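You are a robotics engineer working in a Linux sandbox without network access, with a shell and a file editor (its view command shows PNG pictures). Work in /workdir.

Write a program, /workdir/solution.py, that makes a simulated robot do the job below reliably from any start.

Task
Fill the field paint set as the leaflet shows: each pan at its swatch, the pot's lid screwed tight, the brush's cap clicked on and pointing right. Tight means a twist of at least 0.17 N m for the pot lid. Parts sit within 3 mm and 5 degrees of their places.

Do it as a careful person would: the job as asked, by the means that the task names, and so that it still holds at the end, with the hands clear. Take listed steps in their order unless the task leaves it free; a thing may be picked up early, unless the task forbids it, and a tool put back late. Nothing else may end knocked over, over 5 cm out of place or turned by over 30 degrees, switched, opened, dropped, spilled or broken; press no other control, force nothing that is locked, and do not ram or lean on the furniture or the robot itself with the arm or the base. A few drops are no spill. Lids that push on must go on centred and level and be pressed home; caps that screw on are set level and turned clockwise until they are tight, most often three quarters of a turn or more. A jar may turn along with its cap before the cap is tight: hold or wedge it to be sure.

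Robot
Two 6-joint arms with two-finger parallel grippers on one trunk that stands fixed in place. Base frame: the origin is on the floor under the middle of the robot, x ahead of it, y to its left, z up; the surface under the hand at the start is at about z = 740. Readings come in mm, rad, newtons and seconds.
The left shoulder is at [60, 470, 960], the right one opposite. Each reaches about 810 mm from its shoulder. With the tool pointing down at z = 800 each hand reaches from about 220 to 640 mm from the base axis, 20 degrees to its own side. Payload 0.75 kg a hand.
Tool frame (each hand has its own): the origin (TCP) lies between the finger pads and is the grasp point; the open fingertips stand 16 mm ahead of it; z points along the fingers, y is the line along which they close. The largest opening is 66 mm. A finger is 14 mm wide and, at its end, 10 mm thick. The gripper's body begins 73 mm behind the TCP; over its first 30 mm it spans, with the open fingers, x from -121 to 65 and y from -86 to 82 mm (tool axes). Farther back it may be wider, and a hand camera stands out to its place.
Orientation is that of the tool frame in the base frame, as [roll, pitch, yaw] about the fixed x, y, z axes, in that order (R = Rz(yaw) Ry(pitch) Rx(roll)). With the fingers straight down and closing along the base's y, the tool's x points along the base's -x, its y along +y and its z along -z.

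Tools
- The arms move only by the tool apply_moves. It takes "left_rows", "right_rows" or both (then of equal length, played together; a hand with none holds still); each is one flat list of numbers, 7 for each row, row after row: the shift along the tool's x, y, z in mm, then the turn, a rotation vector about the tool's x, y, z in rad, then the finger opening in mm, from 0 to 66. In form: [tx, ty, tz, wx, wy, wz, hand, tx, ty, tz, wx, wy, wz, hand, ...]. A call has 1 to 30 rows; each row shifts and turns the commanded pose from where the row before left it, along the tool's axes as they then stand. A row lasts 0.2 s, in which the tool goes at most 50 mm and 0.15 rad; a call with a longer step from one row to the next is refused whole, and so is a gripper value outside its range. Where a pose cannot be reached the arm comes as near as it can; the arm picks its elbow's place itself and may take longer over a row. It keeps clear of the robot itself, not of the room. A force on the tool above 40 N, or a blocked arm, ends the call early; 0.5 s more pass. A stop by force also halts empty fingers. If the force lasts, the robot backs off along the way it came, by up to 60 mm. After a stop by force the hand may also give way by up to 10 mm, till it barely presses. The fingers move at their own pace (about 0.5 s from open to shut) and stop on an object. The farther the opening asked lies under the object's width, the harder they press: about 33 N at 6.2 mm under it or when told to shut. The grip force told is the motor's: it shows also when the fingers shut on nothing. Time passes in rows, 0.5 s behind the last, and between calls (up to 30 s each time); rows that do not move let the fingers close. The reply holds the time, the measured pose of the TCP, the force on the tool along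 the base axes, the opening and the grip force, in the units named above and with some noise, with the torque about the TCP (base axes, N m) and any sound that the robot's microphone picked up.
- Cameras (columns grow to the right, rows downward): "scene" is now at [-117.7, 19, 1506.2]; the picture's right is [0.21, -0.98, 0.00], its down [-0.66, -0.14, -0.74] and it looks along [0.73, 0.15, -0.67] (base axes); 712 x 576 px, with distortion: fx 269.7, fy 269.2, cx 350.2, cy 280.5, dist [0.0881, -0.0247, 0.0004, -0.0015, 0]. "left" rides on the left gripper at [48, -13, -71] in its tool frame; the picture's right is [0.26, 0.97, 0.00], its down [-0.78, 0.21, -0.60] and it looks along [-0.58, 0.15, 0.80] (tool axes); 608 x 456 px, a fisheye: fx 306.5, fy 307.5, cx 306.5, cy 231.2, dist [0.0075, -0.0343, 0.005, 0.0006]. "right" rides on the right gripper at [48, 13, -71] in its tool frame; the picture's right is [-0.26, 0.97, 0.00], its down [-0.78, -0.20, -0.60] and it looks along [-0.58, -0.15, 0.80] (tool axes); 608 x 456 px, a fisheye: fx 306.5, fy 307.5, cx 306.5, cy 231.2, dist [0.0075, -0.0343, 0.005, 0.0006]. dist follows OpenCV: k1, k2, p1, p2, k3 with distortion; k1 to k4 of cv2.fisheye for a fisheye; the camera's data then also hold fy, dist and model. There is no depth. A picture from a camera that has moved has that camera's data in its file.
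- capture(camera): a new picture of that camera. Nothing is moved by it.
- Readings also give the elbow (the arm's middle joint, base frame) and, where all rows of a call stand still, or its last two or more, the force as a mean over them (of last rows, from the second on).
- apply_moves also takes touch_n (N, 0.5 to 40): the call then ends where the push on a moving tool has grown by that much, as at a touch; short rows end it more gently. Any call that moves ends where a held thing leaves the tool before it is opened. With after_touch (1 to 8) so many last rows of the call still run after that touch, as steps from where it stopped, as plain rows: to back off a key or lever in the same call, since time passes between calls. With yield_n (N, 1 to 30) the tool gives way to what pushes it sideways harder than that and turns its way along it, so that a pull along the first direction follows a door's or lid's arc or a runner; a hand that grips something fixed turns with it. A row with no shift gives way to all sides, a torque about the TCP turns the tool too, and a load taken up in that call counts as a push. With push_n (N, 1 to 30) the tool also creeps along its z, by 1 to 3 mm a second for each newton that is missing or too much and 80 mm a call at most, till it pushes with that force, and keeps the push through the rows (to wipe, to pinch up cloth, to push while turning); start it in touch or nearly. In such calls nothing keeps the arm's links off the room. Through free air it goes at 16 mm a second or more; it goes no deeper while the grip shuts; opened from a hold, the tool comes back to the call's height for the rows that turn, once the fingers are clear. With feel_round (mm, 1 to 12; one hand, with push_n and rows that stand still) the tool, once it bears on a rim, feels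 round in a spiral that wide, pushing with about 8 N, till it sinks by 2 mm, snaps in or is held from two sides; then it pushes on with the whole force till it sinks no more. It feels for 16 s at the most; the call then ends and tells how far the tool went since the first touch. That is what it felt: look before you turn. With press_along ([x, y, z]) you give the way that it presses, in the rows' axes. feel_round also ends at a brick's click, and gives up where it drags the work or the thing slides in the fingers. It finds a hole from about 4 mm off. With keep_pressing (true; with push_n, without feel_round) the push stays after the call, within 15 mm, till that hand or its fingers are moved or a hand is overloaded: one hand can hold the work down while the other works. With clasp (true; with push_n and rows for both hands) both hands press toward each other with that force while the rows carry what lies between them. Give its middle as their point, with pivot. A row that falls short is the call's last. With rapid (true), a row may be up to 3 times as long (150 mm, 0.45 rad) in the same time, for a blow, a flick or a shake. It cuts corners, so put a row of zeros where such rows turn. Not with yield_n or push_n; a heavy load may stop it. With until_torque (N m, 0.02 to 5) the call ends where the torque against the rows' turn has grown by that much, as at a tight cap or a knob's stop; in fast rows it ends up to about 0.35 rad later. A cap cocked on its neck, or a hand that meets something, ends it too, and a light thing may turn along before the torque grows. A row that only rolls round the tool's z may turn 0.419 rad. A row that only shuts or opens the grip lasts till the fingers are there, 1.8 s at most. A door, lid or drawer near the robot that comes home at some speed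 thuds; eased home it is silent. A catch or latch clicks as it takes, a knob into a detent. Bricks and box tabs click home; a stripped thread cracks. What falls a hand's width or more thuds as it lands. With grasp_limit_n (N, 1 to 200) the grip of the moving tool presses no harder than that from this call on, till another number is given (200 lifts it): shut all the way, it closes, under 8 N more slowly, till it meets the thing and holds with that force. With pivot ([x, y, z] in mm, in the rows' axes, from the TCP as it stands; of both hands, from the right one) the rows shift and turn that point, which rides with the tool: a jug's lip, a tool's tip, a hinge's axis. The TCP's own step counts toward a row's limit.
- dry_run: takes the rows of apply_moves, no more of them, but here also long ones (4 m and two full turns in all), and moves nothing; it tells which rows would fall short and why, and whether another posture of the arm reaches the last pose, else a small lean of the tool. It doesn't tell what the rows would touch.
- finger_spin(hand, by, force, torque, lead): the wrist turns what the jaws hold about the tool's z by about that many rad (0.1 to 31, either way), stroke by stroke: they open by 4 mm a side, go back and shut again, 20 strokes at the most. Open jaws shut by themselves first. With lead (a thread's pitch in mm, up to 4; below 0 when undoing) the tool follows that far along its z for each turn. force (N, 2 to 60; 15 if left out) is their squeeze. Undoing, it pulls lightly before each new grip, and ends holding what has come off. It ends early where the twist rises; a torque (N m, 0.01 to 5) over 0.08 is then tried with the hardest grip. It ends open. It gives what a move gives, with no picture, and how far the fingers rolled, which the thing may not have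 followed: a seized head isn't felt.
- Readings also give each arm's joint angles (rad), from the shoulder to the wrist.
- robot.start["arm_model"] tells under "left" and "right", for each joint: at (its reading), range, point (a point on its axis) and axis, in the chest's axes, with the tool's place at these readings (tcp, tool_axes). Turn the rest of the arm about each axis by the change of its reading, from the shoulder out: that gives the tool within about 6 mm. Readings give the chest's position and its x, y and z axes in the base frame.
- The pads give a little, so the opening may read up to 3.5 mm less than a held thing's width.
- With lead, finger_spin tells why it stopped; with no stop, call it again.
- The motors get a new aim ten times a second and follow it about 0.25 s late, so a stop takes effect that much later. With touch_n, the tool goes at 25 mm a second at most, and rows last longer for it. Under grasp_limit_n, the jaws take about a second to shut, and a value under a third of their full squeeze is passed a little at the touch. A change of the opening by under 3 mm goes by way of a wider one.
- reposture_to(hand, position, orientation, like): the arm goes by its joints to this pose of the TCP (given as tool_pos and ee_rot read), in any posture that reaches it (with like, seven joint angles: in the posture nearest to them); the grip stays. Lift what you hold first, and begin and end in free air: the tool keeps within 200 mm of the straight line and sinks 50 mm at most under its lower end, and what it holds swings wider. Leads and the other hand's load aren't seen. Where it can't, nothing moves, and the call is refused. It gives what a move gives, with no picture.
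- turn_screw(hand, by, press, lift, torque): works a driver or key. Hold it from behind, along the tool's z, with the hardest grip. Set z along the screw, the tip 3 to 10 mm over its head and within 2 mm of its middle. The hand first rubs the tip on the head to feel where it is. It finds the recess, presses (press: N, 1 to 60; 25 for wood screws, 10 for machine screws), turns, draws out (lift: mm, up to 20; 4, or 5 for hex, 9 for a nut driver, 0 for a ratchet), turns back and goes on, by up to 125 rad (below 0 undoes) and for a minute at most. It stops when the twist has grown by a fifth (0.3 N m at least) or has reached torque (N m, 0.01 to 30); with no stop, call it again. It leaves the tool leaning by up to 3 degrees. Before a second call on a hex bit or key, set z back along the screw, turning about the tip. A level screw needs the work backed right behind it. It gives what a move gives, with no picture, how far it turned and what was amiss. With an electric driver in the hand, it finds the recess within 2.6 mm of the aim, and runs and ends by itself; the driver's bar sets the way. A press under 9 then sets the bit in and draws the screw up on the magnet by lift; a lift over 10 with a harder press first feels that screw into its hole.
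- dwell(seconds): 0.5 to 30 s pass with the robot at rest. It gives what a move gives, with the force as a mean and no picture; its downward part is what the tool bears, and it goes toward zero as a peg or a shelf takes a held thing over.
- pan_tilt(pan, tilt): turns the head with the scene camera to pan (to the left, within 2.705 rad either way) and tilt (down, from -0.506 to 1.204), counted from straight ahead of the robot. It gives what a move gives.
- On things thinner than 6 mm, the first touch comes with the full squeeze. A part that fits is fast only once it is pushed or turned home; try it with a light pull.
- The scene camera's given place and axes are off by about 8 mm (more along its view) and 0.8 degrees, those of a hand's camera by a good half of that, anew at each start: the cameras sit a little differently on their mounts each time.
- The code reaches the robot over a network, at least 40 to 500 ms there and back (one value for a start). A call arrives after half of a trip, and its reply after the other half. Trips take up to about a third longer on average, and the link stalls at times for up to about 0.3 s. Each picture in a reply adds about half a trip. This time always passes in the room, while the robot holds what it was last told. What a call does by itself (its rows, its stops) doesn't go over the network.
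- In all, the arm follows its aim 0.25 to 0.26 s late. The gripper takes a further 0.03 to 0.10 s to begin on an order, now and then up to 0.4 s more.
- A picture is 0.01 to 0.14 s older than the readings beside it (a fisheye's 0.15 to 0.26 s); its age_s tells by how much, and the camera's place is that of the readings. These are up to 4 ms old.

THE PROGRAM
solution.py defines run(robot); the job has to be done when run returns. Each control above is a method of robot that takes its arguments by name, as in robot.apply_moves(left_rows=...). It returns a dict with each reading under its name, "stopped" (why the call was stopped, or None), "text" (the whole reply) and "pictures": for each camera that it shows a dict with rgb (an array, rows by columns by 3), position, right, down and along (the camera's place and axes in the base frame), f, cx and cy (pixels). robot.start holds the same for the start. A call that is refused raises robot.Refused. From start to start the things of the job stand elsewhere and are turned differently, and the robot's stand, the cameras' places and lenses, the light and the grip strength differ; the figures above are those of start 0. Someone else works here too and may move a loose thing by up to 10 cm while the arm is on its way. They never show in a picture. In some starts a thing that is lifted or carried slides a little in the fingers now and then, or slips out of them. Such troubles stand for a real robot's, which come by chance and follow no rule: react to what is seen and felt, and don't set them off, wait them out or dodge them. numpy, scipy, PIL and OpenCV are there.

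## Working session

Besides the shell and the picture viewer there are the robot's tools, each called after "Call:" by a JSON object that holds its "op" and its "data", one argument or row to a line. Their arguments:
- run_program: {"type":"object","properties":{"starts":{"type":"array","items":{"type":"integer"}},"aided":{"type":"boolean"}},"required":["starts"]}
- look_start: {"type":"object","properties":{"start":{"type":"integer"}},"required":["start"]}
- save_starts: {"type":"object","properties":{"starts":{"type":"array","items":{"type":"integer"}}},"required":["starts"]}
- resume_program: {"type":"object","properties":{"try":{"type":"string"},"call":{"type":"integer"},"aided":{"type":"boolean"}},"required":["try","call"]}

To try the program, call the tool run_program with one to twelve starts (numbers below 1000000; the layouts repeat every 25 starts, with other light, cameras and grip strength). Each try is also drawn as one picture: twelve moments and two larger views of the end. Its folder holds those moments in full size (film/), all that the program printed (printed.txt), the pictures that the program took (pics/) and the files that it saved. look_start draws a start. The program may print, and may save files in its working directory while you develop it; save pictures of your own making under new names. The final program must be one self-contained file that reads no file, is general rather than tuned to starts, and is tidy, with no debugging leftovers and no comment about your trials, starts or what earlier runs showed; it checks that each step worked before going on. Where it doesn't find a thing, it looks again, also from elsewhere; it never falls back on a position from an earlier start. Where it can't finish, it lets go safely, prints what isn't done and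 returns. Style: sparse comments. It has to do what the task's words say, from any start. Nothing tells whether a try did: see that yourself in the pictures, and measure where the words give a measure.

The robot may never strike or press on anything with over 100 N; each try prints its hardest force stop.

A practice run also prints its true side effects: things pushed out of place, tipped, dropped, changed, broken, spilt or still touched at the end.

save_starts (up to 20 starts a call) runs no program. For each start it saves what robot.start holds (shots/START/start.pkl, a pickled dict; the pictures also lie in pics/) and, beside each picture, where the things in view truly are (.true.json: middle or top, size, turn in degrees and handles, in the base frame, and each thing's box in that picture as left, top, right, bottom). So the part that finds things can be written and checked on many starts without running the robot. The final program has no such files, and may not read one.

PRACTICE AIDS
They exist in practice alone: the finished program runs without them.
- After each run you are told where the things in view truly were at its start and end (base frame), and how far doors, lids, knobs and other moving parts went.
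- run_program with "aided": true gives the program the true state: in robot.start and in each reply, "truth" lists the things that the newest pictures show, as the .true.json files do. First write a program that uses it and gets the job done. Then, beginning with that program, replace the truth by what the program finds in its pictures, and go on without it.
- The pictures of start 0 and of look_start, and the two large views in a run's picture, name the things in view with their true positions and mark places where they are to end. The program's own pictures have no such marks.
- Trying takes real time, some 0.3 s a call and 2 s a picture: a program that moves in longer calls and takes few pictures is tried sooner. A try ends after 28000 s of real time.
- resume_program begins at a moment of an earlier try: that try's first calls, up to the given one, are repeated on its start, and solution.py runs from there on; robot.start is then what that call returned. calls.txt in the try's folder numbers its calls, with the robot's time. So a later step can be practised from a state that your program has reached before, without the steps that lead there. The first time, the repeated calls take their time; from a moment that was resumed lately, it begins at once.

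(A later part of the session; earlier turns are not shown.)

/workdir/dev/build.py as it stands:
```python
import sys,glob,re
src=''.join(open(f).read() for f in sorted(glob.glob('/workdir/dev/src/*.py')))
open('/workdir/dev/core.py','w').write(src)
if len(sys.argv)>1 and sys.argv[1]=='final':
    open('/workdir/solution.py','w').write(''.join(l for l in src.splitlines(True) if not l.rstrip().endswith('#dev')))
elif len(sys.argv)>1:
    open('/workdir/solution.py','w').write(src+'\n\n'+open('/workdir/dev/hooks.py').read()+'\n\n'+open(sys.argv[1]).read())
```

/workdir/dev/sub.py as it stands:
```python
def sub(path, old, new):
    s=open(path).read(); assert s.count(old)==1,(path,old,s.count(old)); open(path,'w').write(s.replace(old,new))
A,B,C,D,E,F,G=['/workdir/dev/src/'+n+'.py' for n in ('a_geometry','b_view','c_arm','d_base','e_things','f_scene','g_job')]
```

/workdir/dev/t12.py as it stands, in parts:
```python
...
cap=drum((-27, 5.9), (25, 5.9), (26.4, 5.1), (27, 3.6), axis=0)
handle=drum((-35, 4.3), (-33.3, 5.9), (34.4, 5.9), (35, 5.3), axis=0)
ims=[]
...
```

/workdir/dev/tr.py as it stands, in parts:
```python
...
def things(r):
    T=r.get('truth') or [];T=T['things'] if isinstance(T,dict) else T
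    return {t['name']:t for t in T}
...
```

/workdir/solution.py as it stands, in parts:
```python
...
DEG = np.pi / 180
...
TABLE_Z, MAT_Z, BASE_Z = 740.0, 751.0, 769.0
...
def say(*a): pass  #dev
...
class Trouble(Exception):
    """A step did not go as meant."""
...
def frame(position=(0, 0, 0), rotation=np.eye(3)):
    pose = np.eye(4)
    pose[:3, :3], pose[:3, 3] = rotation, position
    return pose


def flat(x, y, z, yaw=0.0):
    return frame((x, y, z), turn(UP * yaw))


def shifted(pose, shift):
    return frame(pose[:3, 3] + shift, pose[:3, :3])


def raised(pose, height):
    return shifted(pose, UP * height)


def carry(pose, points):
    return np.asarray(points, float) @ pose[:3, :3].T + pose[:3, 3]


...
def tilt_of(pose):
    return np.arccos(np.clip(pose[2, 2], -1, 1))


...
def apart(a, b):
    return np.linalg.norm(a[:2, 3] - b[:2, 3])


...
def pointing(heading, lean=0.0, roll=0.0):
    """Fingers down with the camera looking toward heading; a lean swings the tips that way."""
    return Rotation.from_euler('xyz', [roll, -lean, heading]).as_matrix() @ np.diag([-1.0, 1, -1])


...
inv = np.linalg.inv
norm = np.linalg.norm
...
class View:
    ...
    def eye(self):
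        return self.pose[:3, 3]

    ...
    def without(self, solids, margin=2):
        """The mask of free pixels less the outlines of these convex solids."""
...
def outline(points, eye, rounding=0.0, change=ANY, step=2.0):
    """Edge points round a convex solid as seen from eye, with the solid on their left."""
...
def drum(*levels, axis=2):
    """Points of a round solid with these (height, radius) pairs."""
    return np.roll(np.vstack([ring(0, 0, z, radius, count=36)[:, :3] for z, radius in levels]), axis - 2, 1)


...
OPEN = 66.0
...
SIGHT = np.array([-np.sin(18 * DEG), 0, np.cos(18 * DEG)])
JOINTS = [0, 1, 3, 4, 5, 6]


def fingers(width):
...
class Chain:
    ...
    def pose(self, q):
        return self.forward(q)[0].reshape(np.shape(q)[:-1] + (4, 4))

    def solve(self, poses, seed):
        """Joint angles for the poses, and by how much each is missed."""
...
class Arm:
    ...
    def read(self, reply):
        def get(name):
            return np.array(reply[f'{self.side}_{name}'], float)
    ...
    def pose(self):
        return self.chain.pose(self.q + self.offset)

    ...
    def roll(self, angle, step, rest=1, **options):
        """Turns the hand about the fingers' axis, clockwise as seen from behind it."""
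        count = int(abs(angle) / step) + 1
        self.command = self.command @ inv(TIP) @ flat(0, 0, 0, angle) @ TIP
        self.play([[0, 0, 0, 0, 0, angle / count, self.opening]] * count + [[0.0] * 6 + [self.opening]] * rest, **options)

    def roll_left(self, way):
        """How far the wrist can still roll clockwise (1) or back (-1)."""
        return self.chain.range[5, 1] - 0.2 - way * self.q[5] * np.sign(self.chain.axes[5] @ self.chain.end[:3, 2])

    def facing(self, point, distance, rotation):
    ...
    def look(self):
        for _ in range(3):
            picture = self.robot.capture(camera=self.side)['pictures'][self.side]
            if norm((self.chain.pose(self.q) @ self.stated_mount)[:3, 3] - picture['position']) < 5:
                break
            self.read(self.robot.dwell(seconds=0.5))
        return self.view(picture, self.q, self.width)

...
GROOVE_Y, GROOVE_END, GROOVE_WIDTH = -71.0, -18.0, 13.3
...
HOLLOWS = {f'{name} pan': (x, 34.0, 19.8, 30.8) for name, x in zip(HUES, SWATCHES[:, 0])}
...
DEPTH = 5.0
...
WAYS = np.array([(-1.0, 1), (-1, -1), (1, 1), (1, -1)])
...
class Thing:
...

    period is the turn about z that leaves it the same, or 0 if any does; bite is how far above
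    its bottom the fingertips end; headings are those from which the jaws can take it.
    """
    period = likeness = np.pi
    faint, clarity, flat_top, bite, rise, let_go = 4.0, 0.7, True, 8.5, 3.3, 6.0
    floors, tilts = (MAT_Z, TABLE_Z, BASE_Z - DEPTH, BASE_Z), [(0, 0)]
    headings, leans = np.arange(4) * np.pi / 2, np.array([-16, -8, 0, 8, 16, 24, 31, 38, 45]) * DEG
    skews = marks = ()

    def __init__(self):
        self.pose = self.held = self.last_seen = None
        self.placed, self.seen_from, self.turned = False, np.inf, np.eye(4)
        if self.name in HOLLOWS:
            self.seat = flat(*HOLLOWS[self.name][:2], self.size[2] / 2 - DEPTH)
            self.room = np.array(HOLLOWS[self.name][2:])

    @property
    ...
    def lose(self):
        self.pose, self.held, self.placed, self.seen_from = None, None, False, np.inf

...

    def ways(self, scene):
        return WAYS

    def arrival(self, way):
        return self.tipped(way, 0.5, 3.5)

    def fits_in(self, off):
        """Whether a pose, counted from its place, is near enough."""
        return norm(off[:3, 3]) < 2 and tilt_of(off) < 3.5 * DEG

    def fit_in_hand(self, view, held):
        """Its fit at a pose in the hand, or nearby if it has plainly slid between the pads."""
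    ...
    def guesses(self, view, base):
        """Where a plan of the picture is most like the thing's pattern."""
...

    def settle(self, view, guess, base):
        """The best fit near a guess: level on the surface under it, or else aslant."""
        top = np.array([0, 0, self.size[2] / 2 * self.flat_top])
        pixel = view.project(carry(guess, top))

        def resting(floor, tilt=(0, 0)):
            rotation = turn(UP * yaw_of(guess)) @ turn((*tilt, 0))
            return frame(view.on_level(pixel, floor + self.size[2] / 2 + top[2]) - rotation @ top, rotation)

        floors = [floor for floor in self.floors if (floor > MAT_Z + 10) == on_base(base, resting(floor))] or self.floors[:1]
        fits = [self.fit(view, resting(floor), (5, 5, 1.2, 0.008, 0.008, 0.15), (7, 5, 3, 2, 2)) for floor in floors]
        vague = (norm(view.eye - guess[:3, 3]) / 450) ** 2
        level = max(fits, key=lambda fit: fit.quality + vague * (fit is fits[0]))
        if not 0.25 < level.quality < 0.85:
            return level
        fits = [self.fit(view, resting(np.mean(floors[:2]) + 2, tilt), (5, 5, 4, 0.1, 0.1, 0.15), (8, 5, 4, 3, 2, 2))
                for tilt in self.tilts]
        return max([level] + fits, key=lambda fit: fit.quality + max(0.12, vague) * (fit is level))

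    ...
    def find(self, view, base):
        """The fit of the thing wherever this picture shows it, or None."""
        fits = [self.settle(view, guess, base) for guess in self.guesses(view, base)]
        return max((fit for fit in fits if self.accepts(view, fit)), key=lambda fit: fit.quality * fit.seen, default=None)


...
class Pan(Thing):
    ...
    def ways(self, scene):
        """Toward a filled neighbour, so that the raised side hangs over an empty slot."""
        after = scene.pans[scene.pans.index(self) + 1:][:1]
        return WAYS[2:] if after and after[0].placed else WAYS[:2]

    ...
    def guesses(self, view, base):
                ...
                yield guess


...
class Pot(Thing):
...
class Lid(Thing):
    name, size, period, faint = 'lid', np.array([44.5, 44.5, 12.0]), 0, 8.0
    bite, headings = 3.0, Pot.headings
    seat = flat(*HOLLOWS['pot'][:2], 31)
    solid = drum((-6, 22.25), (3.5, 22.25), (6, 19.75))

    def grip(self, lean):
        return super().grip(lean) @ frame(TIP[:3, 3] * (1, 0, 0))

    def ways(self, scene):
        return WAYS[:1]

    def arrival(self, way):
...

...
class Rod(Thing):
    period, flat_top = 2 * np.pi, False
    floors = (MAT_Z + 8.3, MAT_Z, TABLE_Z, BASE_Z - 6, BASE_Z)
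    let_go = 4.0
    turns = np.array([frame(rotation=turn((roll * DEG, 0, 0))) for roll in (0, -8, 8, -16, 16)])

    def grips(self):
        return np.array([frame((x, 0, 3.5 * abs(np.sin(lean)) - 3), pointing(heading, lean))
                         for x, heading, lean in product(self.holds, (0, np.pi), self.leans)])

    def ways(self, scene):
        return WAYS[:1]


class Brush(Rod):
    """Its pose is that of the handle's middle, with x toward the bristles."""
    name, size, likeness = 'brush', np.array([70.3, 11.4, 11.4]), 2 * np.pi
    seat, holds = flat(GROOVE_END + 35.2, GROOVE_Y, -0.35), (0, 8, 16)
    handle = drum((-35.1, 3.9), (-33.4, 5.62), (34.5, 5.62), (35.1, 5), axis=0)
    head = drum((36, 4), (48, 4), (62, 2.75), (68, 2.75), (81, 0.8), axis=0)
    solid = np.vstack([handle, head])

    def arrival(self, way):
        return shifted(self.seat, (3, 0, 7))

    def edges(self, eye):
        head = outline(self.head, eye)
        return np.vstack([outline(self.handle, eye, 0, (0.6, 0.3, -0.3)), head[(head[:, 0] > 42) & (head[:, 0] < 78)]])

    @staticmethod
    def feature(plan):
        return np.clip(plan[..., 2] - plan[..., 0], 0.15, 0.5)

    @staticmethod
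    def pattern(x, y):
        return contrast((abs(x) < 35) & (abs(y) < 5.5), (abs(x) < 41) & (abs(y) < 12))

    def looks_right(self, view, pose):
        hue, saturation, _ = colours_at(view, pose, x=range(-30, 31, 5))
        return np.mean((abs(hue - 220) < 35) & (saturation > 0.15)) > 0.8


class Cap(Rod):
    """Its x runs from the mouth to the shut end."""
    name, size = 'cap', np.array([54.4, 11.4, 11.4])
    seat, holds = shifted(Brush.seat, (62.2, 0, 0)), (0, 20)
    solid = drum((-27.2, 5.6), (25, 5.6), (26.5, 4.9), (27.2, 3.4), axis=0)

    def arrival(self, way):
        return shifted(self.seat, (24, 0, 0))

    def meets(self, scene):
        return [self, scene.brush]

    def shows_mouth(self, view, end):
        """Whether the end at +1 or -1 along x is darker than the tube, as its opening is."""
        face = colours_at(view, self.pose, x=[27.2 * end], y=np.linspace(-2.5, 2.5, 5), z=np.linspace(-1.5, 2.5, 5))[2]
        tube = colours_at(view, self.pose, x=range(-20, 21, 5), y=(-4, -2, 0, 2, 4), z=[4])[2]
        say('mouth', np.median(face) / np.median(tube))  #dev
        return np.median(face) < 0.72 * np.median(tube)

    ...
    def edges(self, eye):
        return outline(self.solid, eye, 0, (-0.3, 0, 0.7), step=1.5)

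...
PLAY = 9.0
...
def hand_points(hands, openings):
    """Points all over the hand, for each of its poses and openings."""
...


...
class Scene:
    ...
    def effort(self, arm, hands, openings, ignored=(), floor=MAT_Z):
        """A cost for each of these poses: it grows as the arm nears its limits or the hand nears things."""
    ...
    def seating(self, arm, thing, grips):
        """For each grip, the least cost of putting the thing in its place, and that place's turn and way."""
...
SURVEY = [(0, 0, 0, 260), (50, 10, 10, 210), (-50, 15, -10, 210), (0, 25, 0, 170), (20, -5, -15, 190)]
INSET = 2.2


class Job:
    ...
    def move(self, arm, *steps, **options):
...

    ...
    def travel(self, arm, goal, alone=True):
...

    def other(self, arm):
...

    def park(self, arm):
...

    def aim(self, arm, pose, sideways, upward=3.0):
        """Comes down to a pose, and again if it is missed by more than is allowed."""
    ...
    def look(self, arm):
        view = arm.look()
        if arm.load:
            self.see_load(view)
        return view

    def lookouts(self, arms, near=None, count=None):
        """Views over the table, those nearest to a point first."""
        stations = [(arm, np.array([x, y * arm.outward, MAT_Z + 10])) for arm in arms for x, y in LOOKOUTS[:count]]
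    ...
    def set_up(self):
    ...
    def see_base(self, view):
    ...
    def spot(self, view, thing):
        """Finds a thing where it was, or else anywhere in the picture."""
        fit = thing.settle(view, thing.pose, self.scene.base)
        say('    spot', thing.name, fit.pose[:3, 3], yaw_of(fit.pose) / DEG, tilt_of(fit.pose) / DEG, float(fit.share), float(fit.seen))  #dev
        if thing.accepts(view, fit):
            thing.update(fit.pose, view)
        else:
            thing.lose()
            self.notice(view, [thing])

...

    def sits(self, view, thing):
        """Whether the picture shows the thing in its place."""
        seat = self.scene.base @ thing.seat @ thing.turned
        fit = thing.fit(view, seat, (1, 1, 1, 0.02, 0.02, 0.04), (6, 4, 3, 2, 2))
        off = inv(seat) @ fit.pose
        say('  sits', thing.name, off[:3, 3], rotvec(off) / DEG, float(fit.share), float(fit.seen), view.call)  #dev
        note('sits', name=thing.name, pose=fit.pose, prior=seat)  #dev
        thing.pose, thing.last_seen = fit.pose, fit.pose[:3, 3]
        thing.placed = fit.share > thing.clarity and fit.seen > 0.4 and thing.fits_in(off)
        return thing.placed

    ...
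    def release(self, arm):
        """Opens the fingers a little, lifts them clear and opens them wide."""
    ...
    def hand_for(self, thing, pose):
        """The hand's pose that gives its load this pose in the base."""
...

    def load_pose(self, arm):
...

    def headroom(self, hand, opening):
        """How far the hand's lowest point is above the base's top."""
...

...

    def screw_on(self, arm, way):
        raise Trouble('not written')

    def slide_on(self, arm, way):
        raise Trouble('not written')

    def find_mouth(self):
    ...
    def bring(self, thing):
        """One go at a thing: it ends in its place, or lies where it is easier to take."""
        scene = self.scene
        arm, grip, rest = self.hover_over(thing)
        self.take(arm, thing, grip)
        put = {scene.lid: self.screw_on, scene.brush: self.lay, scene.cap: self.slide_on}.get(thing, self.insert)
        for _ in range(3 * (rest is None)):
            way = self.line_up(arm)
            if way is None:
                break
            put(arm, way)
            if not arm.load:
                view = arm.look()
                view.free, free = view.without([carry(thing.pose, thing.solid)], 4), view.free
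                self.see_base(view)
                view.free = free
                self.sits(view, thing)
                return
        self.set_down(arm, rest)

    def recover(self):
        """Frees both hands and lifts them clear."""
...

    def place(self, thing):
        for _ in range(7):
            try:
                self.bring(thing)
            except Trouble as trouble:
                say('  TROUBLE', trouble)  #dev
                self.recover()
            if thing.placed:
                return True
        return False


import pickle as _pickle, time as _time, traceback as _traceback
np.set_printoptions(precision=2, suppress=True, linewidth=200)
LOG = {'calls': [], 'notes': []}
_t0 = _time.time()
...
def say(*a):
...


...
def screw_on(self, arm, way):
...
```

```bash
cd /workdir/dev; cat > ed2.py <<'EOF'
from sub import *
# rods
sub(E, "floors = (MAT_Z + 8.3, MAT_Z, TABLE_Z, BASE_Z - 6, BASE_Z)", "floors = (MAT_Z + 8, MAT_Z, TABLE_Z, BASE_Z - DEPTH, BASE_Z)")
sub(E, '''    def ways(self, scene):
        return WAYS[:1]


class Brush''', '''    def ways(self, scene):
        return WAYS[:1]

    @staticmethod
    def tube_edges(solid, eye, change):
        """The ends count thrice, as they tell how far off it is."""
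        edges = outline(solid, eye, 0, change, step=1.8)
        return np.repeat(edges, 1 + 2 * (np.abs(edges[:, 3]) < 0.7), 0)


class Brush''')
sub(E, "np.array([70.3, 11.4, 11.4])", "np.array([70.0, 12.0, 12.0])")
sub(E, "flat(GROOVE_END + 35.2, GROOVE_Y, -0.35)", "flat(GROOVE_END + 35, GROOVE_Y, 6 - DEPTH)")
sub(E, "drum((-35.1, 3.9), (-33.4, 5.62), (34.5, 5.62), (35.1, 5), axis=0)", "drum((-35, 4.3), (-33.3, 5.9), (34.4, 5.9), (35, 5.3), axis=0)")
sub(E, '''        return shifted(self.seat, (3, 0, 7))
''', '''        return shifted(self.seat, (2, 0, 7))

    def fits_in(self, off):
        return -2 < off[0, 3] < 5 and norm(off[1:3, 3]) < 2.2 and tilt_of(off) < 3 * DEG
''')
sub(E, "np.vstack([outline(self.handle, eye, 0, (0.6, 0.3, -0.3)), head[(head[:, 0] > 42) & (head[:, 0] < 78)]])",
       "np.vstack([self.tube_edges(self.handle, eye, (0.35, 0, -0.65)), head[(head[:, 0] > 42) & (head[:, 0] < 70)]])")
sub(E, "np.array([54.4, 11.4, 11.4])", "np.array([54.0, 12.0, 12.0])")
sub(E, "shifted(Brush.seat, (62.2, 0, 0))", "shifted(Brush.seat, (62, 0, 0))")
sub(E, "drum((-27.2, 5.6), (25, 5.6), (26.5, 4.9), (27.2, 3.4), axis=0)", "drum((-27.05, 5.62), (25, 5.62), (26.4, 4.9), (27.05, 3.4), axis=0)")
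sub(E, "        return outline(self.solid, eye, 0, (-0.3, 0, 0.7), step=1.5)", "        return self.tube_edges(self.solid, eye, (-0.3, 0, 0.7))")
sub(E, '''        return shifted(self.seat, (24, 0, 0))
''', '''        return shifted(self.seat, (24, 0, 0))

    def fits_in(self, off):
        return -3 < off[0, 3] < 34 and norm(off[1:3, 3]) < 3 and tilt_of(off) < 5 * DEG
''')
sub(E, "x=[27.2 * end]", "x=[27 * end]")
# favoured floor
sub(E, '''    def settle(self, view, guess, base):
        """The best fit near a guess: level on the surface under it, or else aslant."""''', '''    def settle(self, view, guess, base, likely):
        """The best fit near a guess: level, preferably on the floor nearest a likely height, or else aslant."""''')
sub(E, '''or self.floors[:1]
''', '''or [MAT_Z]
        floors.sort(key=lambda floor: abs(floor - likely))
''')
sub(E, "fits = [self.settle(view, guess, base) for guess in self.guesses(view, base)]", "fits = [self.settle(view, guess, base, self.floors[0]) for guess in self.guesses(view, base)]")
sub(G, "fit = thing.settle(view, thing.pose, self.scene.base)", "fit = thing.settle(view, thing.pose, self.scene.base, thing.pose[2, 3] - thing.size[2] / 2)")
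# lid
sub(E, '''    def arrival(self, way):
        return self.seat

''', '''    def arrival(self, way):
        return raised(self.seat, 5)

    def fits_in(self, off):
        return -2 < off[2, 3] < 7.5 and norm(off[:2, 3]) < 3 and tilt_of(off) < 5 * DEG

''')
sub(E, "bite, headings = 3.0, Pot.headings", "bite, clarity, headings = 4.0, 0.55, Pot.headings")
sub(E, '''        self.placed, self.seen_from, self.turned = False, np.inf, np.eye(4)
''', '''        self.placed, self.fast, self.seen_from, self.turned = False, False, np.inf, np.eye(4)
''')
sub(E, "self.pose, self.held, self.placed, self.seen_from = None, None, False, np.inf", "self.pose, self.held, self.placed, self.fast, self.seen_from = None, None, False, False, np.inf")
sub(G, '''    def sits(self, view, thing):
        """Whether the picture shows the thing in its place."""
        seat = self.scene.base @ thing.seat @ thing.turned
        fit = thing.fit(view, seat, (1, 1, 1, 0.02, 0.02, 0.04), (6, 4, 3, 2, 2))
        off = inv(seat) @ fit.pose
''', '''    def sits(self, view, thing):
        """Whether the picture shows the thing in its place."""
        fits = [thing.fit(view, self.scene.base @ shifted(thing.seat, play) @ thing.turned, (1, 1, 1, 0.02, 0.02, 0.04), (6, 4, 3, 2, 2))
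                for play in thing.plays]
        fit = max(fits, key=lambda fit: fit.quality)
        off = inv(self.scene.base @ thing.seat) @ fit.pose @ inv(thing.turned)
        seat = fit.pose  #dev
''')
sub(E, "    skews = marks = ()\n", "    skews, marks, plays = (), (), [(0, 0, 0)]\n")
sub(E, "    seat = flat(*HOLLOWS['pot'][:2], 31)\n", "    seat, plays = flat(*HOLLOWS['pot'][:2], 31), [(0, 0, z) for z in (0, 2.5, 5)]\n")
sub(E, "    handle = drum((-35,", "    plays = [(x, 0, 0) for x in (0, 2.5, 5)]\n    handle = drum((-35,")
sub(E, "    solid = drum((-27.05,", "    plays = [(x, 0, 0) for x in range(0, 34, 3)]\n    solid = drum((-27.05,")

sub(G, '''    def screw_on(self, arm, way):
        raise Trouble('not written')

    def slide_on(self, arm, way):
        raise Trouble('not written')
''', '''    def cover(self, arm, way):
        """Sets the lid level on the pot's neck."""
        lid = arm.load
        self.aim(arm, self.hand_for(lid, raised(lid.arrival(way), 7)), 1.0, 2.0)
        self.move(arm, self.hand_for(lid, raised(lid.arrival(way), -2)), pace=2, touching=True)
        say('    cover', self.load_pose(arm)[:3, 3] - lid.seat[:3, 3], arm.force)  #dev
        if self.load_pose(arm)[2, 3] > lid.arrival(way)[2, 3] + 2.5:
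            self.move(arm, raised(arm.pose, 15), pace=10)
        else:
            self.release(arm)

    def slide_on(self, arm, way):
        """Lowers the cap's mouth into the groove ahead of the bristles and slides it over them."""
        cap = arm.load
        entry = shifted(cap.seat, (54, 0, 0))
        self.aim(arm, self.hand_for(cap, raised(entry, 8)), 1.2)
        self.move(arm, self.hand_for(cap, raised(entry, -0.5)), pace=3, touching=True)
        say('    entry', self.load_pose(arm)[:3, 3] - entry[:3, 3], arm.force, self.tru(arm, 'brush', 'base'))  #dev
        self.move(arm, self.hand_for(cap, cap.arrival(way)), pace=3, touching=True)
        say('    slid', self.load_pose(arm)[:3, 3] - cap.arrival(way)[:3, 3], arm.force, self.tru(arm, 'brush', 'base'))  #dev
        self.release(arm)

    def tru(self, arm, *names):  #dev
        T = arm.reply.get('truth') or []; T = T['things'] if isinstance(T, dict) else T  #dev
        return ' | '.join(f"{t['name'].split()[-1]} {t['centre']} y{t['yaw']:.0f} t{t['tilt']}" for t in T if any(n in t['name'] for n in names))  #dev

    def inspect(self, arm, thing):
        """Looks from where the hand is for the base, and for the thing in its place."""
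        view = arm.look()
        view.free, free = view.without([carry(thing.pose, thing.solid)], 4), view.free
        found = self.see_base(view)
        view.free = free
        return self.sits(view, thing) and found

    def grip_lid(self, arm):
        """Takes hold of the lid on the pot with the wrist wound back. Gives the lid's height over its place."""
        scene, lid = self.scene, self.scene.lid

        def grip():
            return arm.wound_back(flat(*lid.pose[:3, 3]) @ lid.grip(0))

        arm.opening = OPEN
        for _ in range(3):
            self.travel(arm, raised(grip(), 30))
            if self.inspect(arm, lid) and apart(arm.pose, grip()) < 10:
                break
        else:
            raise Trouble('the lid was not seen on the pot')
        arm.opening = lid.size[0] + PLAY
        self.move(arm, raised(grip(), 12), pace=12, rest=0)
        self.aim(arm, grip(), 1.2, 1.3)
        self.move(arm, lid.size[0] - 8)
        if not arm.holding:
            raise Trouble('the fingers did not close on the lid')
        return carry(inv(scene.base), lid.pose[:3, 3])[2] - lid.seat[2, 3]

    def twist(self, arm, angle, push, torque):
        """Turns the lid while pressing the pot into its hollow. Tells whether that twist was met."""
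        z, q = arm.pose[2, 3], arm.q[5]  #dev
        arm.roll(0, 1, rest=4, push_n=push, keep_pressing=True)
        arm.roll(angle, 0.15, push_n=push, until_torque=torque)
        say('    twist', push, torque, 'turned', arm.q[5] - q, 'dz', arm.pose[2, 3] - z, arm.force, arm.moment, self.tru(arm, 'pot'))  #dev
        if arm.stopped and 'torque' not in arm.stopped:
            raise Trouble(f'the {arm.side} arm was stopped: {arm.stopped}')
        return bool(arm.stopped)

    def leave_lid(self, arm):
        self.move(arm, arm.pose, touching=True)
        self.move(arm, self.scene.lid.size[0] + PLAY)
        self.move(arm, raised(arm.pose, 20), pace=10, rest=0)

    def tighten(self):
        """Runs the lid down its thread stroke by stroke, then twists it tight."""
        scene, lid = self.scene, self.scene.lid
        arm = min(self.arms, key=lambda arm: scene.seating(arm, lid, lid.grip(0)[None])[0][0])
        down = False
        for _ in range(6):
            height = self.grip_lid(arm)
            say('   height', height)  #dev
            if down or height < 0.7:
                lid.fast = self.twist(arm, 2, 28, TWIST) and self.twist(arm, 0.8, 28, TWIST)
                self.extra(arm)  #dev
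                down = False
            else:
                down = self.twist(arm, 2 * WRIST_TURN, 10, 0.1)
            self.leave_lid(arm)
            if lid.fast:
                break

    def extra(self, arm): pass  #dev
    def hold_base(self, arm):
        """Presses the base onto the mat with shut fingers, behind the groove's closed end."""
        scene = self.scene
        holds = np.array([frame((x, GROOVE_Y + 2, 0), pointing(heading, lean))
                          for x, heading, lean in product((-98, -80), np.arange(16) * np.pi / 8, (0, 10 * DEG))])
        crowding = np.exp((hand_points(holds, 0)[..., 0].max(1) + 10) / 8)
        hold = scene.base @ holds[(scene.effort(arm, raised(scene.base, 12) @ holds, 0) + crowding).argmin()]
        arm.opening = 0.0
        self.travel(arm, raised(hold, 30))
        self.move(arm, raised(hold, 4), pace=6, touching=True)
        arm.roll(0, 1, rest=8, push_n=20, keep_pressing=True)
        say('    hold', carry(inv(scene.base), arm.pose[:3, 3]), arm.force, self.tru(arm, 'base'))  #dev
        if arm.stopped or abs(self.headroom(arm.pose, 0)) > 6:
            raise Trouble('the base could not be held')

    def click_on(self):
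        """One hand holds the base while the other pushes the cap along the groove till it clicks."""
        scene, cap = self.scene, self.scene.cap

        def behind(x, z=0.0):
            """Shut fingers behind the cap, when that is x from its place."""
            return scene.base @ cap.seat @ frame((cap.size[0] / 2 + 5 + x, 0, z - 2), pointing(np.pi, 18 * DEG))

        arm = min(self.arms, key=lambda arm: scene.effort(arm, behind(40, 20)[None], 0)[0])
        self.hold_base(self.other(arm))
        arm.opening = OPEN
        self.travel(arm, behind(36, 35), alone=False)
        if not self.inspect(arm, cap):
            raise Trouble('the cap was not seen in the groove')
        gap = carry(inv(scene.base @ cap.seat), cap.pose[:3, 3])[0]
        arm.opening = 0.0
        self.move(arm, behind(gap + 9, 15), pace=10, rest=0)
        self.aim(arm, behind(gap + 9), 1.5, 1.2)
        for x in np.arange(3, -22, -3):
            self.move(arm, behind(x), pace=3, touching=True)
            say('    push', x, (inv(scene.base) @ arm.pose)[:3, 3] - (inv(scene.base) @ behind(0))[:3, 3], arm.force, self.tru(arm, 'brush', 'base'),  #dev
                [l for l in arm.text.split('\\n') if not l.startswith(('left', 'right', 'time_s', 'chest', 'head', 'truth'))])  #dev
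            cap.fast = 'click' in arm.text
            if cap.fast or norm(arm.force) > 28:
                break
        self.move(arm, behind(15), behind(20, 30), pace=10, rest=0)
        self.move(arm, OPEN, rest=2)
        self.inspect(arm, cap)
        self.move(self.other(arm), raised(self.other(arm).pose, 30), pace=10)
''')
sub(G, "put = {scene.lid: self.screw_on,", "put = {scene.lid: self.cover,")
sub(G, '''                view = arm.look()
                view.free, free = view.without([carry(thing.pose, thing.solid)], 4), view.free
                self.see_base(view)
                view.free = free
                self.sits(view, thing)
                return
''', '''                self.inspect(arm, thing)
                return
''')
sub(G, '''    def place(self, thing):
        for _ in range(7):
            try:
                self.bring(thing)
            except Trouble as trouble:
                say('  TROUBLE', trouble)  #dev
                self.recover()
            if thing.placed:
                return True
        return False
''', '''    def place(self, thing):
        fasten = {self.scene.lid: self.tighten, self.scene.cap: self.click_on}.get(thing)
        for _ in range(7):
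            try:
                if not thing.placed:
                    self.bring(thing)
                if thing.placed and fasten:
                    fasten()
            except Trouble as trouble:
                say('  TROUBLE', trouble)  #dev
                self.recover()
            if thing.placed and (thing.fast or not fasten):
                return True
        return False
''')
sub(G, "INSET = 2.2\n", "INSET = 2.2\nTWIST = 0.24\n")
sub(C, '''    def roll_left(self, way):
        """How far the wrist can still roll clockwise (1) or back (-1)."""
        return self.chain.range[5, 1] - 0.2 - way * self.q[5] * np.sign(self.chain.axes[5] @ self.chain.end[:3, 2])
''', '''    def wound_back(self, pose):
        """The pose, rolled about the fingers' axis as far anticlockwise as the wrist allows."""
        q = self.chain.solve(pose, self.chain.rest)[0]
        q[5] = self.offset[5] - WRIST_TURN * np.sign(self.chain.axes[5] @ self.chain.end[:3, 2])
        return self.chain.pose(q)
''')
sub(C, "JOINTS = [0, 1, 3, 4, 5, 6]\n", "JOINTS = [0, 1, 3, 4, 5, 6]\nWRIST_TURN = 2.8\n")
sub(C, '''        self.play([[0, 0, 0, 0, 0, angle / count, self.opening]] * count + [[0.0] * 6 + [self.opening]] * rest, **options)''',
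 '''        self.play([[0, 0, 0, 0, 0, angle / count, self.opening]] * count + [[0.0] * 6 + [self.opening]] * rest, **options)''')
sub(G, "arm.roll(angle, 0.15, push_n", "arm.roll(angle, 0.2, push_n")
EOF
python3 ed2.py
cat > x8.py <<'EOF'
def extra(self,arm):
    for torque in (0.3,0.4,0.5):
        if not self.twist(arm,0.7,28,torque): break
Job.extra=extra
@logged
def run(robot):
    job=Job(robot);job.set_up()
    for t in job.scene.things[11:]:
        say('==',t.name);ok=job.place(t);say('==',t.name,ok)
        if not ok: break
    for a in job.arms: job.park(a)
EOF
python3 build.py x8.py; python3 -c "import ast;ast.parse(open('/workdir/solution.py').read())"
```

```text
(no output)
```

Call:
{"op": "run_program", "data": {
  "starts": [3,8,4],
  "aided": true
}}

```text
start 3: the program ran to its end; ended at 759 s after 328 calls; force stops 0; side effects: none; picture: runs/017_start3/film.png
truly, at the start (base frame, mm): paint set base middle [384.0, -23.0, 760.0], turned -92.0 degrees; yellow full pan middle [579.0, 32.0, 757.0], turned -21.0 degrees; orange full pan middle [508.0, -126.0, 757.0], turned 1.0 degrees; red full pan middle [577.0, 94.0, 757.0], turned 132.0 degrees; pink full pan middle [550.0, -160.0, 757.0], turned -24.0 degrees; purple full pan middle [515.0, -51.0, 757.0], turned -167.0 degrees; blue full pan middle [576.0, -109.0, 757.0], turned -106.0 degrees; teal full pan middle [495.0, 115.0, 757.0], turned 179.0 degrees; green full pan middle [578.0, -57.0, 757.0], turned -88.0 degrees; brown full pan middle [531.0, 12.0, 757.0], turned 119.0 degrees; mixing plate middle [484.0, 262.0, 756.0], turned 34.0 degrees; grey eraser middle [538.0, -306.0, 758.0], turned -22.0 degrees; water pot middle [317.0, -202.0, 771.0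], turned -8.0 degrees; pocket brush middle [379.0, 137.0, 765.0], turned -92.0 degrees; pot lid middle [385.0, -192.0, 757.0], turned -2.0 degrees; brush cap middle [375.0, 202.0, 765.0], turned -92.0 degrees
truly, at the end (base frame, mm): paint set base middle [384.0, -23.0, 760.0], turned -92.0 degrees; yellow full pan middle [580.0, 32.0, 757.0], turned -21.0 degrees; orange full pan middle [508.0, -126.0, 757.0], turned 1.0 degrees; red full pan middle [577.0, 94.0, 757.0], turned 132.0 degrees; pink full pan middle [550.0, -160.0, 757.0], turned -24.0 degrees; purple full pan middle [515.0, -51.0, 757.0], turned -167.0 degrees; blue full pan middle [576.0, -109.0, 757.0], turned -106.0 degrees; teal full pan middle [495.0, 115.0, 757.0], turned 179.0 degrees; green full pan middle [578.0, -57.0, 757.0], turned -88.0 degrees; brown full pan middle [531.0, 12.0, 757.0], turned 119.0 degrees; mixing plate middle [484.0, 263.0, 756.0], turned 34.0 degrees; grey eraser middle [538.0, -306.0, 758.0], turned -22.0 degrees; water pot middle [353.0, -97.0, 784.0], turned -21.0 degrees; pocket brush middle [379.0, 137.0, 765.0], turned -92.0 degrees; pot lid middle [353.0, -97.0, 802.0], turned 33.0 degrees; brush cap middle [375.0, 202.0, 765.0], turned -92.0 degrees

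start 8: the program ran to its end; ended at 1076 s after 430 calls; force stops 0; side effects: none; picture: runs/017_start8/film.png
truly, at the start (base frame, mm): paint set base middle [340.0, -60.0, 760.0], turned -90.0 degrees; yellow full pan middle [535.0, -34.0, 757.0], turned -81.0 degrees; orange full pan middle [470.0, -112.0, 757.0], turned -81.0 degrees; red full pan middle [564.0, 18.0, 757.0], turned 141.0 degrees; pink full pan middle [501.0, -156.0, 757.0], turned -65.0 degrees; purple full pan middle [456.0, -53.0, 757.0], turned -25.0 degrees; blue full pan middle [535.0, -219.0, 757.0], turned 91.0 degrees; teal full pan middle [457.0, 51.0, 757.0], turned -41.0 degrees; green full pan middle [551.0, -80.0, 757.0], turned -34.0 degrees; brown full pan middle [470.0, -8.0, 757.0], turned -86.0 degrees; mixing plate middle [434.0, 242.0, 753.0], turned -170.0 degrees; grey eraser middle [369.0, -349.0, 755.0], turned 45.0 degrees; water pot middle [282.0, -253.0, 771.0], turned -8.0 degrees; pocket brush middle [328.0, 99.0, 765.0], turned -90.0 degrees; pot lid middle [441.0, -278.0, 757.0], turned 2.0 degrees; brush cap middle [322.0, 164.0, 765.0], turned -90.0 degrees
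truly, at the end (base frame, mm): paint set base middle [348.0, -52.0, 760.0], turned -90.0 degrees; yellow full pan middle [536.0, -34.0, 757.0], turned -81.0 degrees; orange full pan middle [470.0, -112.0, 757.0], turned -81.0 degrees; red full pan middle [565.0, 18.0, 757.0], turned 140.0 degrees; pink full pan middle [501.0, -156.0, 757.0], turned -65.0 degrees; purple full pan middle [457.0, -53.0, 757.0], turned -25.0 degrees; blue full pan middle [535.0, -219.0, 757.0], turned 91.0 degrees; teal full pan middle [458.0, 51.0, 757.0], turned -41.0 degrees; green full pan middle [552.0, -80.0, 757.0], turned -34.0 degrees; brown full pan middle [471.0, -8.0, 757.0], turned -86.0 degrees; mixing plate middle [434.0, 242.0, 753.0], turned -170.0 degrees; grey eraser middle [369.0, -350.0, 754.0], turned 45.0 degrees; water pot middle [319.0, -127.0, 784.0], turned -69.0 degrees; pocket brush middle [276.0, -95.0, 770.0], turned 180.0 degrees; pot lid middle [319.0, -127.0, 800.0], turned 104.0 degrees; brush cap middle [326.0, 165.0, 765.0], turned -90.0 degrees

start 4: the program ran to its end; ended at 1014 s after 296 calls; force stops 0; side effects: none; picture: runs/017_start4/film.png
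truly, at the start (base frame, mm): paint set base middle [349.0, -88.0, 760.0], turned 94.0 degrees; yellow full pan middle [573.0, -9.0, 757.0], turned -79.0 degrees; orange full pan middle [511.0, -89.0, 757.0], turned -79.0 degrees; red full pan middle [556.0, 91.0, 757.0], turned 83.0 degrees; pink full pan middle [517.0, -213.0, 757.0], turned -70.0 degrees; purple full pan middle [509.0, -37.0, 757.0], turned -102.0 degrees; blue full pan middle [533.0, -144.0, 757.0], turned -72.0 degrees; teal full pan middle [459.0, 98.0, 757.0], turned 79.0 degrees; green full pan middle [575.0, -61.0, 757.0], turned -84.0 degrees; brown full pan middle [508.0, 14.0, 757.0], turned -84.0 degrees; mixing plate middle [417.0, 259.0, 755.0], turned 145.0 degrees; grey eraser middle [575.0, 45.0, 758.0], turned -163.0 degrees; water pot middle [350.0, -279.0, 771.0], turned -38.0 degrees; pocket brush middle [362.0, 117.0, 765.0], turned -88.0 degrees; pot lid middle [451.0, -240.0, 757.0], turned -88.0 degrees; brush cap middle [354.0, 182.0, 765.0], turned -88.0 degrees
truly, at the end (base frame, mm): paint set base middle [350.0, -83.0, 760.0], turned 93.0 degrees; yellow full pan middle [573.0, -9.0, 757.0], turned -79.0 degrees; orange full pan middle [511.0, -89.0, 757.0], turned -79.0 degrees; red full pan middle [556.0, 91.0, 757.0], turned 83.0 degrees; pink full pan middle [517.0, -213.0, 757.0], turned -70.0 degrees; purple full pan middle [509.0, -37.0, 757.0], turned -102.0 degrees; blue full pan middle [533.0, -144.0, 757.0], turned -72.0 degrees; teal full pan middle [459.0, 98.0, 757.0], turned 79.0 degrees; green full pan middle [575.0, -61.0, 757.0], turned -84.0 degrees; brown full pan middle [508.0, 15.0, 757.0], turned -84.0 degrees; mixing plate middle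 [417.0, 259.0, 755.0], turned 145.0 degrees; grey eraser middle [575.0, 45.0, 758.0], turned -163.0 degrees; water pot middle [389.0, 9.0, 790.0], turned -109.0 degrees; pocket brush middle [362.0, 117.0, 765.0], turned -88.0 degrees; pot lid middle [403.0, 1.0, 791.0], turned 60.0 degrees; brush cap middle [354.0, 182.0, 765.0], turned -88.0 degrees
```

```bash
cd /workdir/runs; for s in 3 8 4; do echo "#### $s"; awk '/== lid$/,0' 017_start$s/log.txt | grep -v "spot\|plan\|    base\|  aim\|held\|STOPPED" | cut -c1-190 | head -42; done
```

```text
#### 3
 56  219s == lid
 60  230s     at grip [-0.57  0.89 -0.48] 0.48 [0.8 0.2 1.4]
 61  232s     width 42.50 44.50
 69  249s     cover [-2.19  2.07  8.87] [ 0.9 -0.1  7. ]
 80  273s   set down lid [ 338.58 -175.3   757.  ] 67.50
 91  295s     at grip [-1.75 -0.28 -0.25] 0.25 [0.6 1.4 1.4]
 92  297s     width 42.60 44.50
 99  316s     cover [-1.15  1.34  5.15] [1.  1.9 7.5]
103  322s   sits lid [-1.07  1.22  4.51] [ 0.36  0.45 -0.06] 0.78 1.00 103
105  329s   sits lid [-0.2  -0.05  4.84] [-0.2  -0.38 -0.36] 0.51 1.00 105
107  333s   sits lid [-0.28 -0.09  4.64] [-0.05 -0.53  0.32] 0.54 1.00 107
109  336s   sits lid [-0.15 -0.09  4.46] [-0.11 -0.35 -0.45] 0.56 1.00 109
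113  342s    height 4.46
115  360s     twist 10 0.10 turned 5.60 dz -2.82 [-2.2 -2.9 14.1] [-0.21  0.21 -0.02] pot [354.0, -97.0, 784.0] y-21 t0 | lid [354.0, -97.0, 802.0] y33 t0
122  377s   sits lid [-0.3  -0.18  2.14] [-0.04 -0.45  0.15] 0.51 1.00 122
124  381s   sits lid [-0.27 -0.14  2.18] [-0.09 -0.18 -0.15] 0.52 1.00 124
126  385s   sits lid [-0.3  -0.22  2.21] [-0.07 -0.36  0.09] 0.49 1.00 126
126  385s   TROUBLE the lid was not seen on the pot
128  395s   seek lid
167  483s   TROUBLE the lid was not found
167  483s   seek lid
207  573s   TROUBLE the lid was not found
207  573s   seek lid
247  666s   TROUBLE the lid was not found
247  666s   seek lid
287  768s   TROUBLE the lid was not found
287  768s   seek lid
327  876s   TROUBLE the lid was not found
327  876s == lid False
328  879s end
#### 8
 56  216s == lid
 60  225s     at grip [-0.47  1.12 -0.23] 0.23 [1.1 1.5 1.3]
 61  227s     width 42.70 44.50
 67  241s     cover [-1.39  2.56  9.94] [-1.  -2.5 14.1]
 73  253s     cover [-1.36  0.54  6.27] [-0.1 -0.8  7.1]
 77  259s   sits lid [-1.31  1.33  4.58] [0.4  0.61 0.37] 0.80 1.00 77
 79  265s   sits lid [-0.36  0.13  4.77] [-0.41 -0.39 -0.82] 0.56 1.00 79
 82  268s    height 4.77
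 84  283s     twist 10 0.10 turned 5.60 dz -2.72 [-1.2 -1.8 11.5] [-0.09  0.07  0.03] pot [312.0, -135.0, 784.0] y3 t0 | lid [312.0, -135.0, 802.0] y42 t0
 91  298s   sits lid [-0.41 -0.3   2.18] [-0.28 -0.35 -0.5 ] 0.59 1.00 91
 94  302s    height 2.18
 96  317s     twist 10 0.10 turned 4.14 dz -1.70 [-1.2 -1.3  6.8] [-0.12 -0.08 -0.06] pot [312.0, -135.0, 784.0] y-29 t1 | lid [312.0, -135.0, 800.0] y165 t1
102  333s   sits lid [-0.4  -0.47  0.33] [-0.15 -0.49 -0.25] 0.53 1.00 102
104  337s   sits lid [-0.29 -0.49  0.22] [-0.25 -0.54  0.15] 0.58 1.00 104
107  342s    height 0.22
109  349s     twist 28 0.24 turned 0.30 dz -1.25 [-2.4 -0.9  7. ] [ 0.03 -0.15 -0.1 ] pot [314.0, -135.0, 784.0] y-28 t2 | lid [314.0, -135.0, 801.0] y148 t2
111  354s     twist 28 0.24 turned 0.07 dz -0.93 [-1.2 -2.2  6.8] [ 0.02 -0.14 -0.1 ] pot [316.0, -132.0, 784.0] y-28 t2 | lid [316.0, -132.0, 801.0] y144 t2
113  362s     twist 28 0.30 turned 0.69 dz -1.56 [ -8.4 -10.3  31.9] [-0.63  0.35  0.11] pot [319.0, -127.0, 784.0] y-68 t0 | lid [319.0, -127.0, 800.0] y105 t0
116  367s == lid True
116  367s == brush
116  367s   seek brush
150  463s   TROUBLE the brush was not found
150  463s   seek brush
184  555s   TROUBLE the brush was not found
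184  555s   seek brush
218  649s   TROUBLE the brush was not found
218  649s   seek brush
235  695s     at grip [-0.08 -0.61 -0.8 ] 0.80 [ 1.  -1.7  1.2]
236  697s     width 10.70 12.00
242  716s     lay [ 20.37 -71.32   9.2 ] [-0.1  -0.31 -0.07]
246  724s   sits brush [4.99 0.41 0.18] [ 0.04  1.46 -0.23] 0.82 1.00 246
246  724s == brush True
246  724s == cap
246  724s   seek cap
279  831s   TROUBLE the cap was not found
279  831s   seek cap
313  944s   TROUBLE the cap was not found
313  944s   seek cap
347 1050s   TROUBLE the cap was not found
347 1050s   seek cap
362 1094s mouth 0.4378556
368 1118s     at grip [ 0.9   0.47 -0.01] -0.36 [-1.2  1.4  1.4]
#### 4
 58  228s == lid
 62  238s     at grip [-0.49  0.31 -0.66] 0.66 [ 0.8 -0.1  1.3]
 63  239s     width 42.50 44.50
 69  254s     cover [ 1.15 -1.49  5.77] [0.3 0.  4.5]
 73  259s   sits lid [ 0.66 -1.03  4.39] [-0.09 -0.59  0.46] 0.58 1.00 73
 75  266s   sits lid [0.12 0.4  5.  ] [ 0.42 -0.1  -0.09] 0.63 1.00 75
 78  270s    height 5.00
 80  284s     twist 10 0.10 turned 5.59 dz -2.71 [-1.  -2.9 11.5] [-0.25  0.22  0.04] pot [372.0, -9.0, 784.0] y-2 t1 | lid [372.0, -9.0, 802.0] y-93 t1
 87  300s   sits lid [0.23 0.59 2.08] [ 0.19 -0.27 -0.8 ] 0.72 1.00 87
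 91  306s    height 2.08
 93  320s     twist 10 0.10 turned 3.71 dz -1.91 [1.1 3.1 7.3] [-0.27  0.1  -0.07] pot [373.0, -9.0, 784.0] y-5 t1 | lid [373.0, -10.0, 801.0] y54 t1
 99  335s   sits lid [-0.15  0.16  0.65] [ 0.15 -0.33 -0.19] 0.73 1.00 99
103  340s    height 0.65
105  347s     twist 28 0.24 turned 0.21 dz 0.88 [ 0.  -1.5  6. ] [-0.09 -0.03 -0.1 ] pot [375.0, -8.0, 786.0] y-4 t7 | lid [377.0, -7.0, 802.0] y44 t7
107  352s     twist 28 0.24 turned 0.28 dz 1.67 [0.7 1.  6. ] [ 0.04  0.01 -0.04] pot [379.0, -4.0, 790.0] y-19 t23 | lid [386.0, -2.0, 805.0] y32 t23
109  359s     twist 28 0.30 turned 0.69 dz -15.79 [ -8.4 -17.4  26.4] [-0.34  0.28  0.03] pot [389.0, 8.0, 790.0] y-110 t88 | lid [403.0, 0.0, 790.0] y59 t88
112  364s == lid True
112  364s == brush
116  378s   seek brush
120  394s   seek brush
124  409s   seek brush
128  424s   seek brush
132  439s   seek brush
136  455s   TROUBLE the brush was not seen at rest
138  457s   seek brush
142  472s   seek brush
146  488s   seek brush
150  504s   seek brush
154  519s   seek brush
158  534s   seek brush
162  549s   TROUBLE the brush was not seen at rest
164  553s   seek brush
168  567s   seek brush
172  584s   seek brush
176  600s   seek brush
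180  615s   seek brush
184  630s   seek brush
188  645s   TROUBLE the brush was not seen at rest
190  648s   seek brush
194  662s   seek brush
198  680s   seek brush
202  695s   seek brush
```

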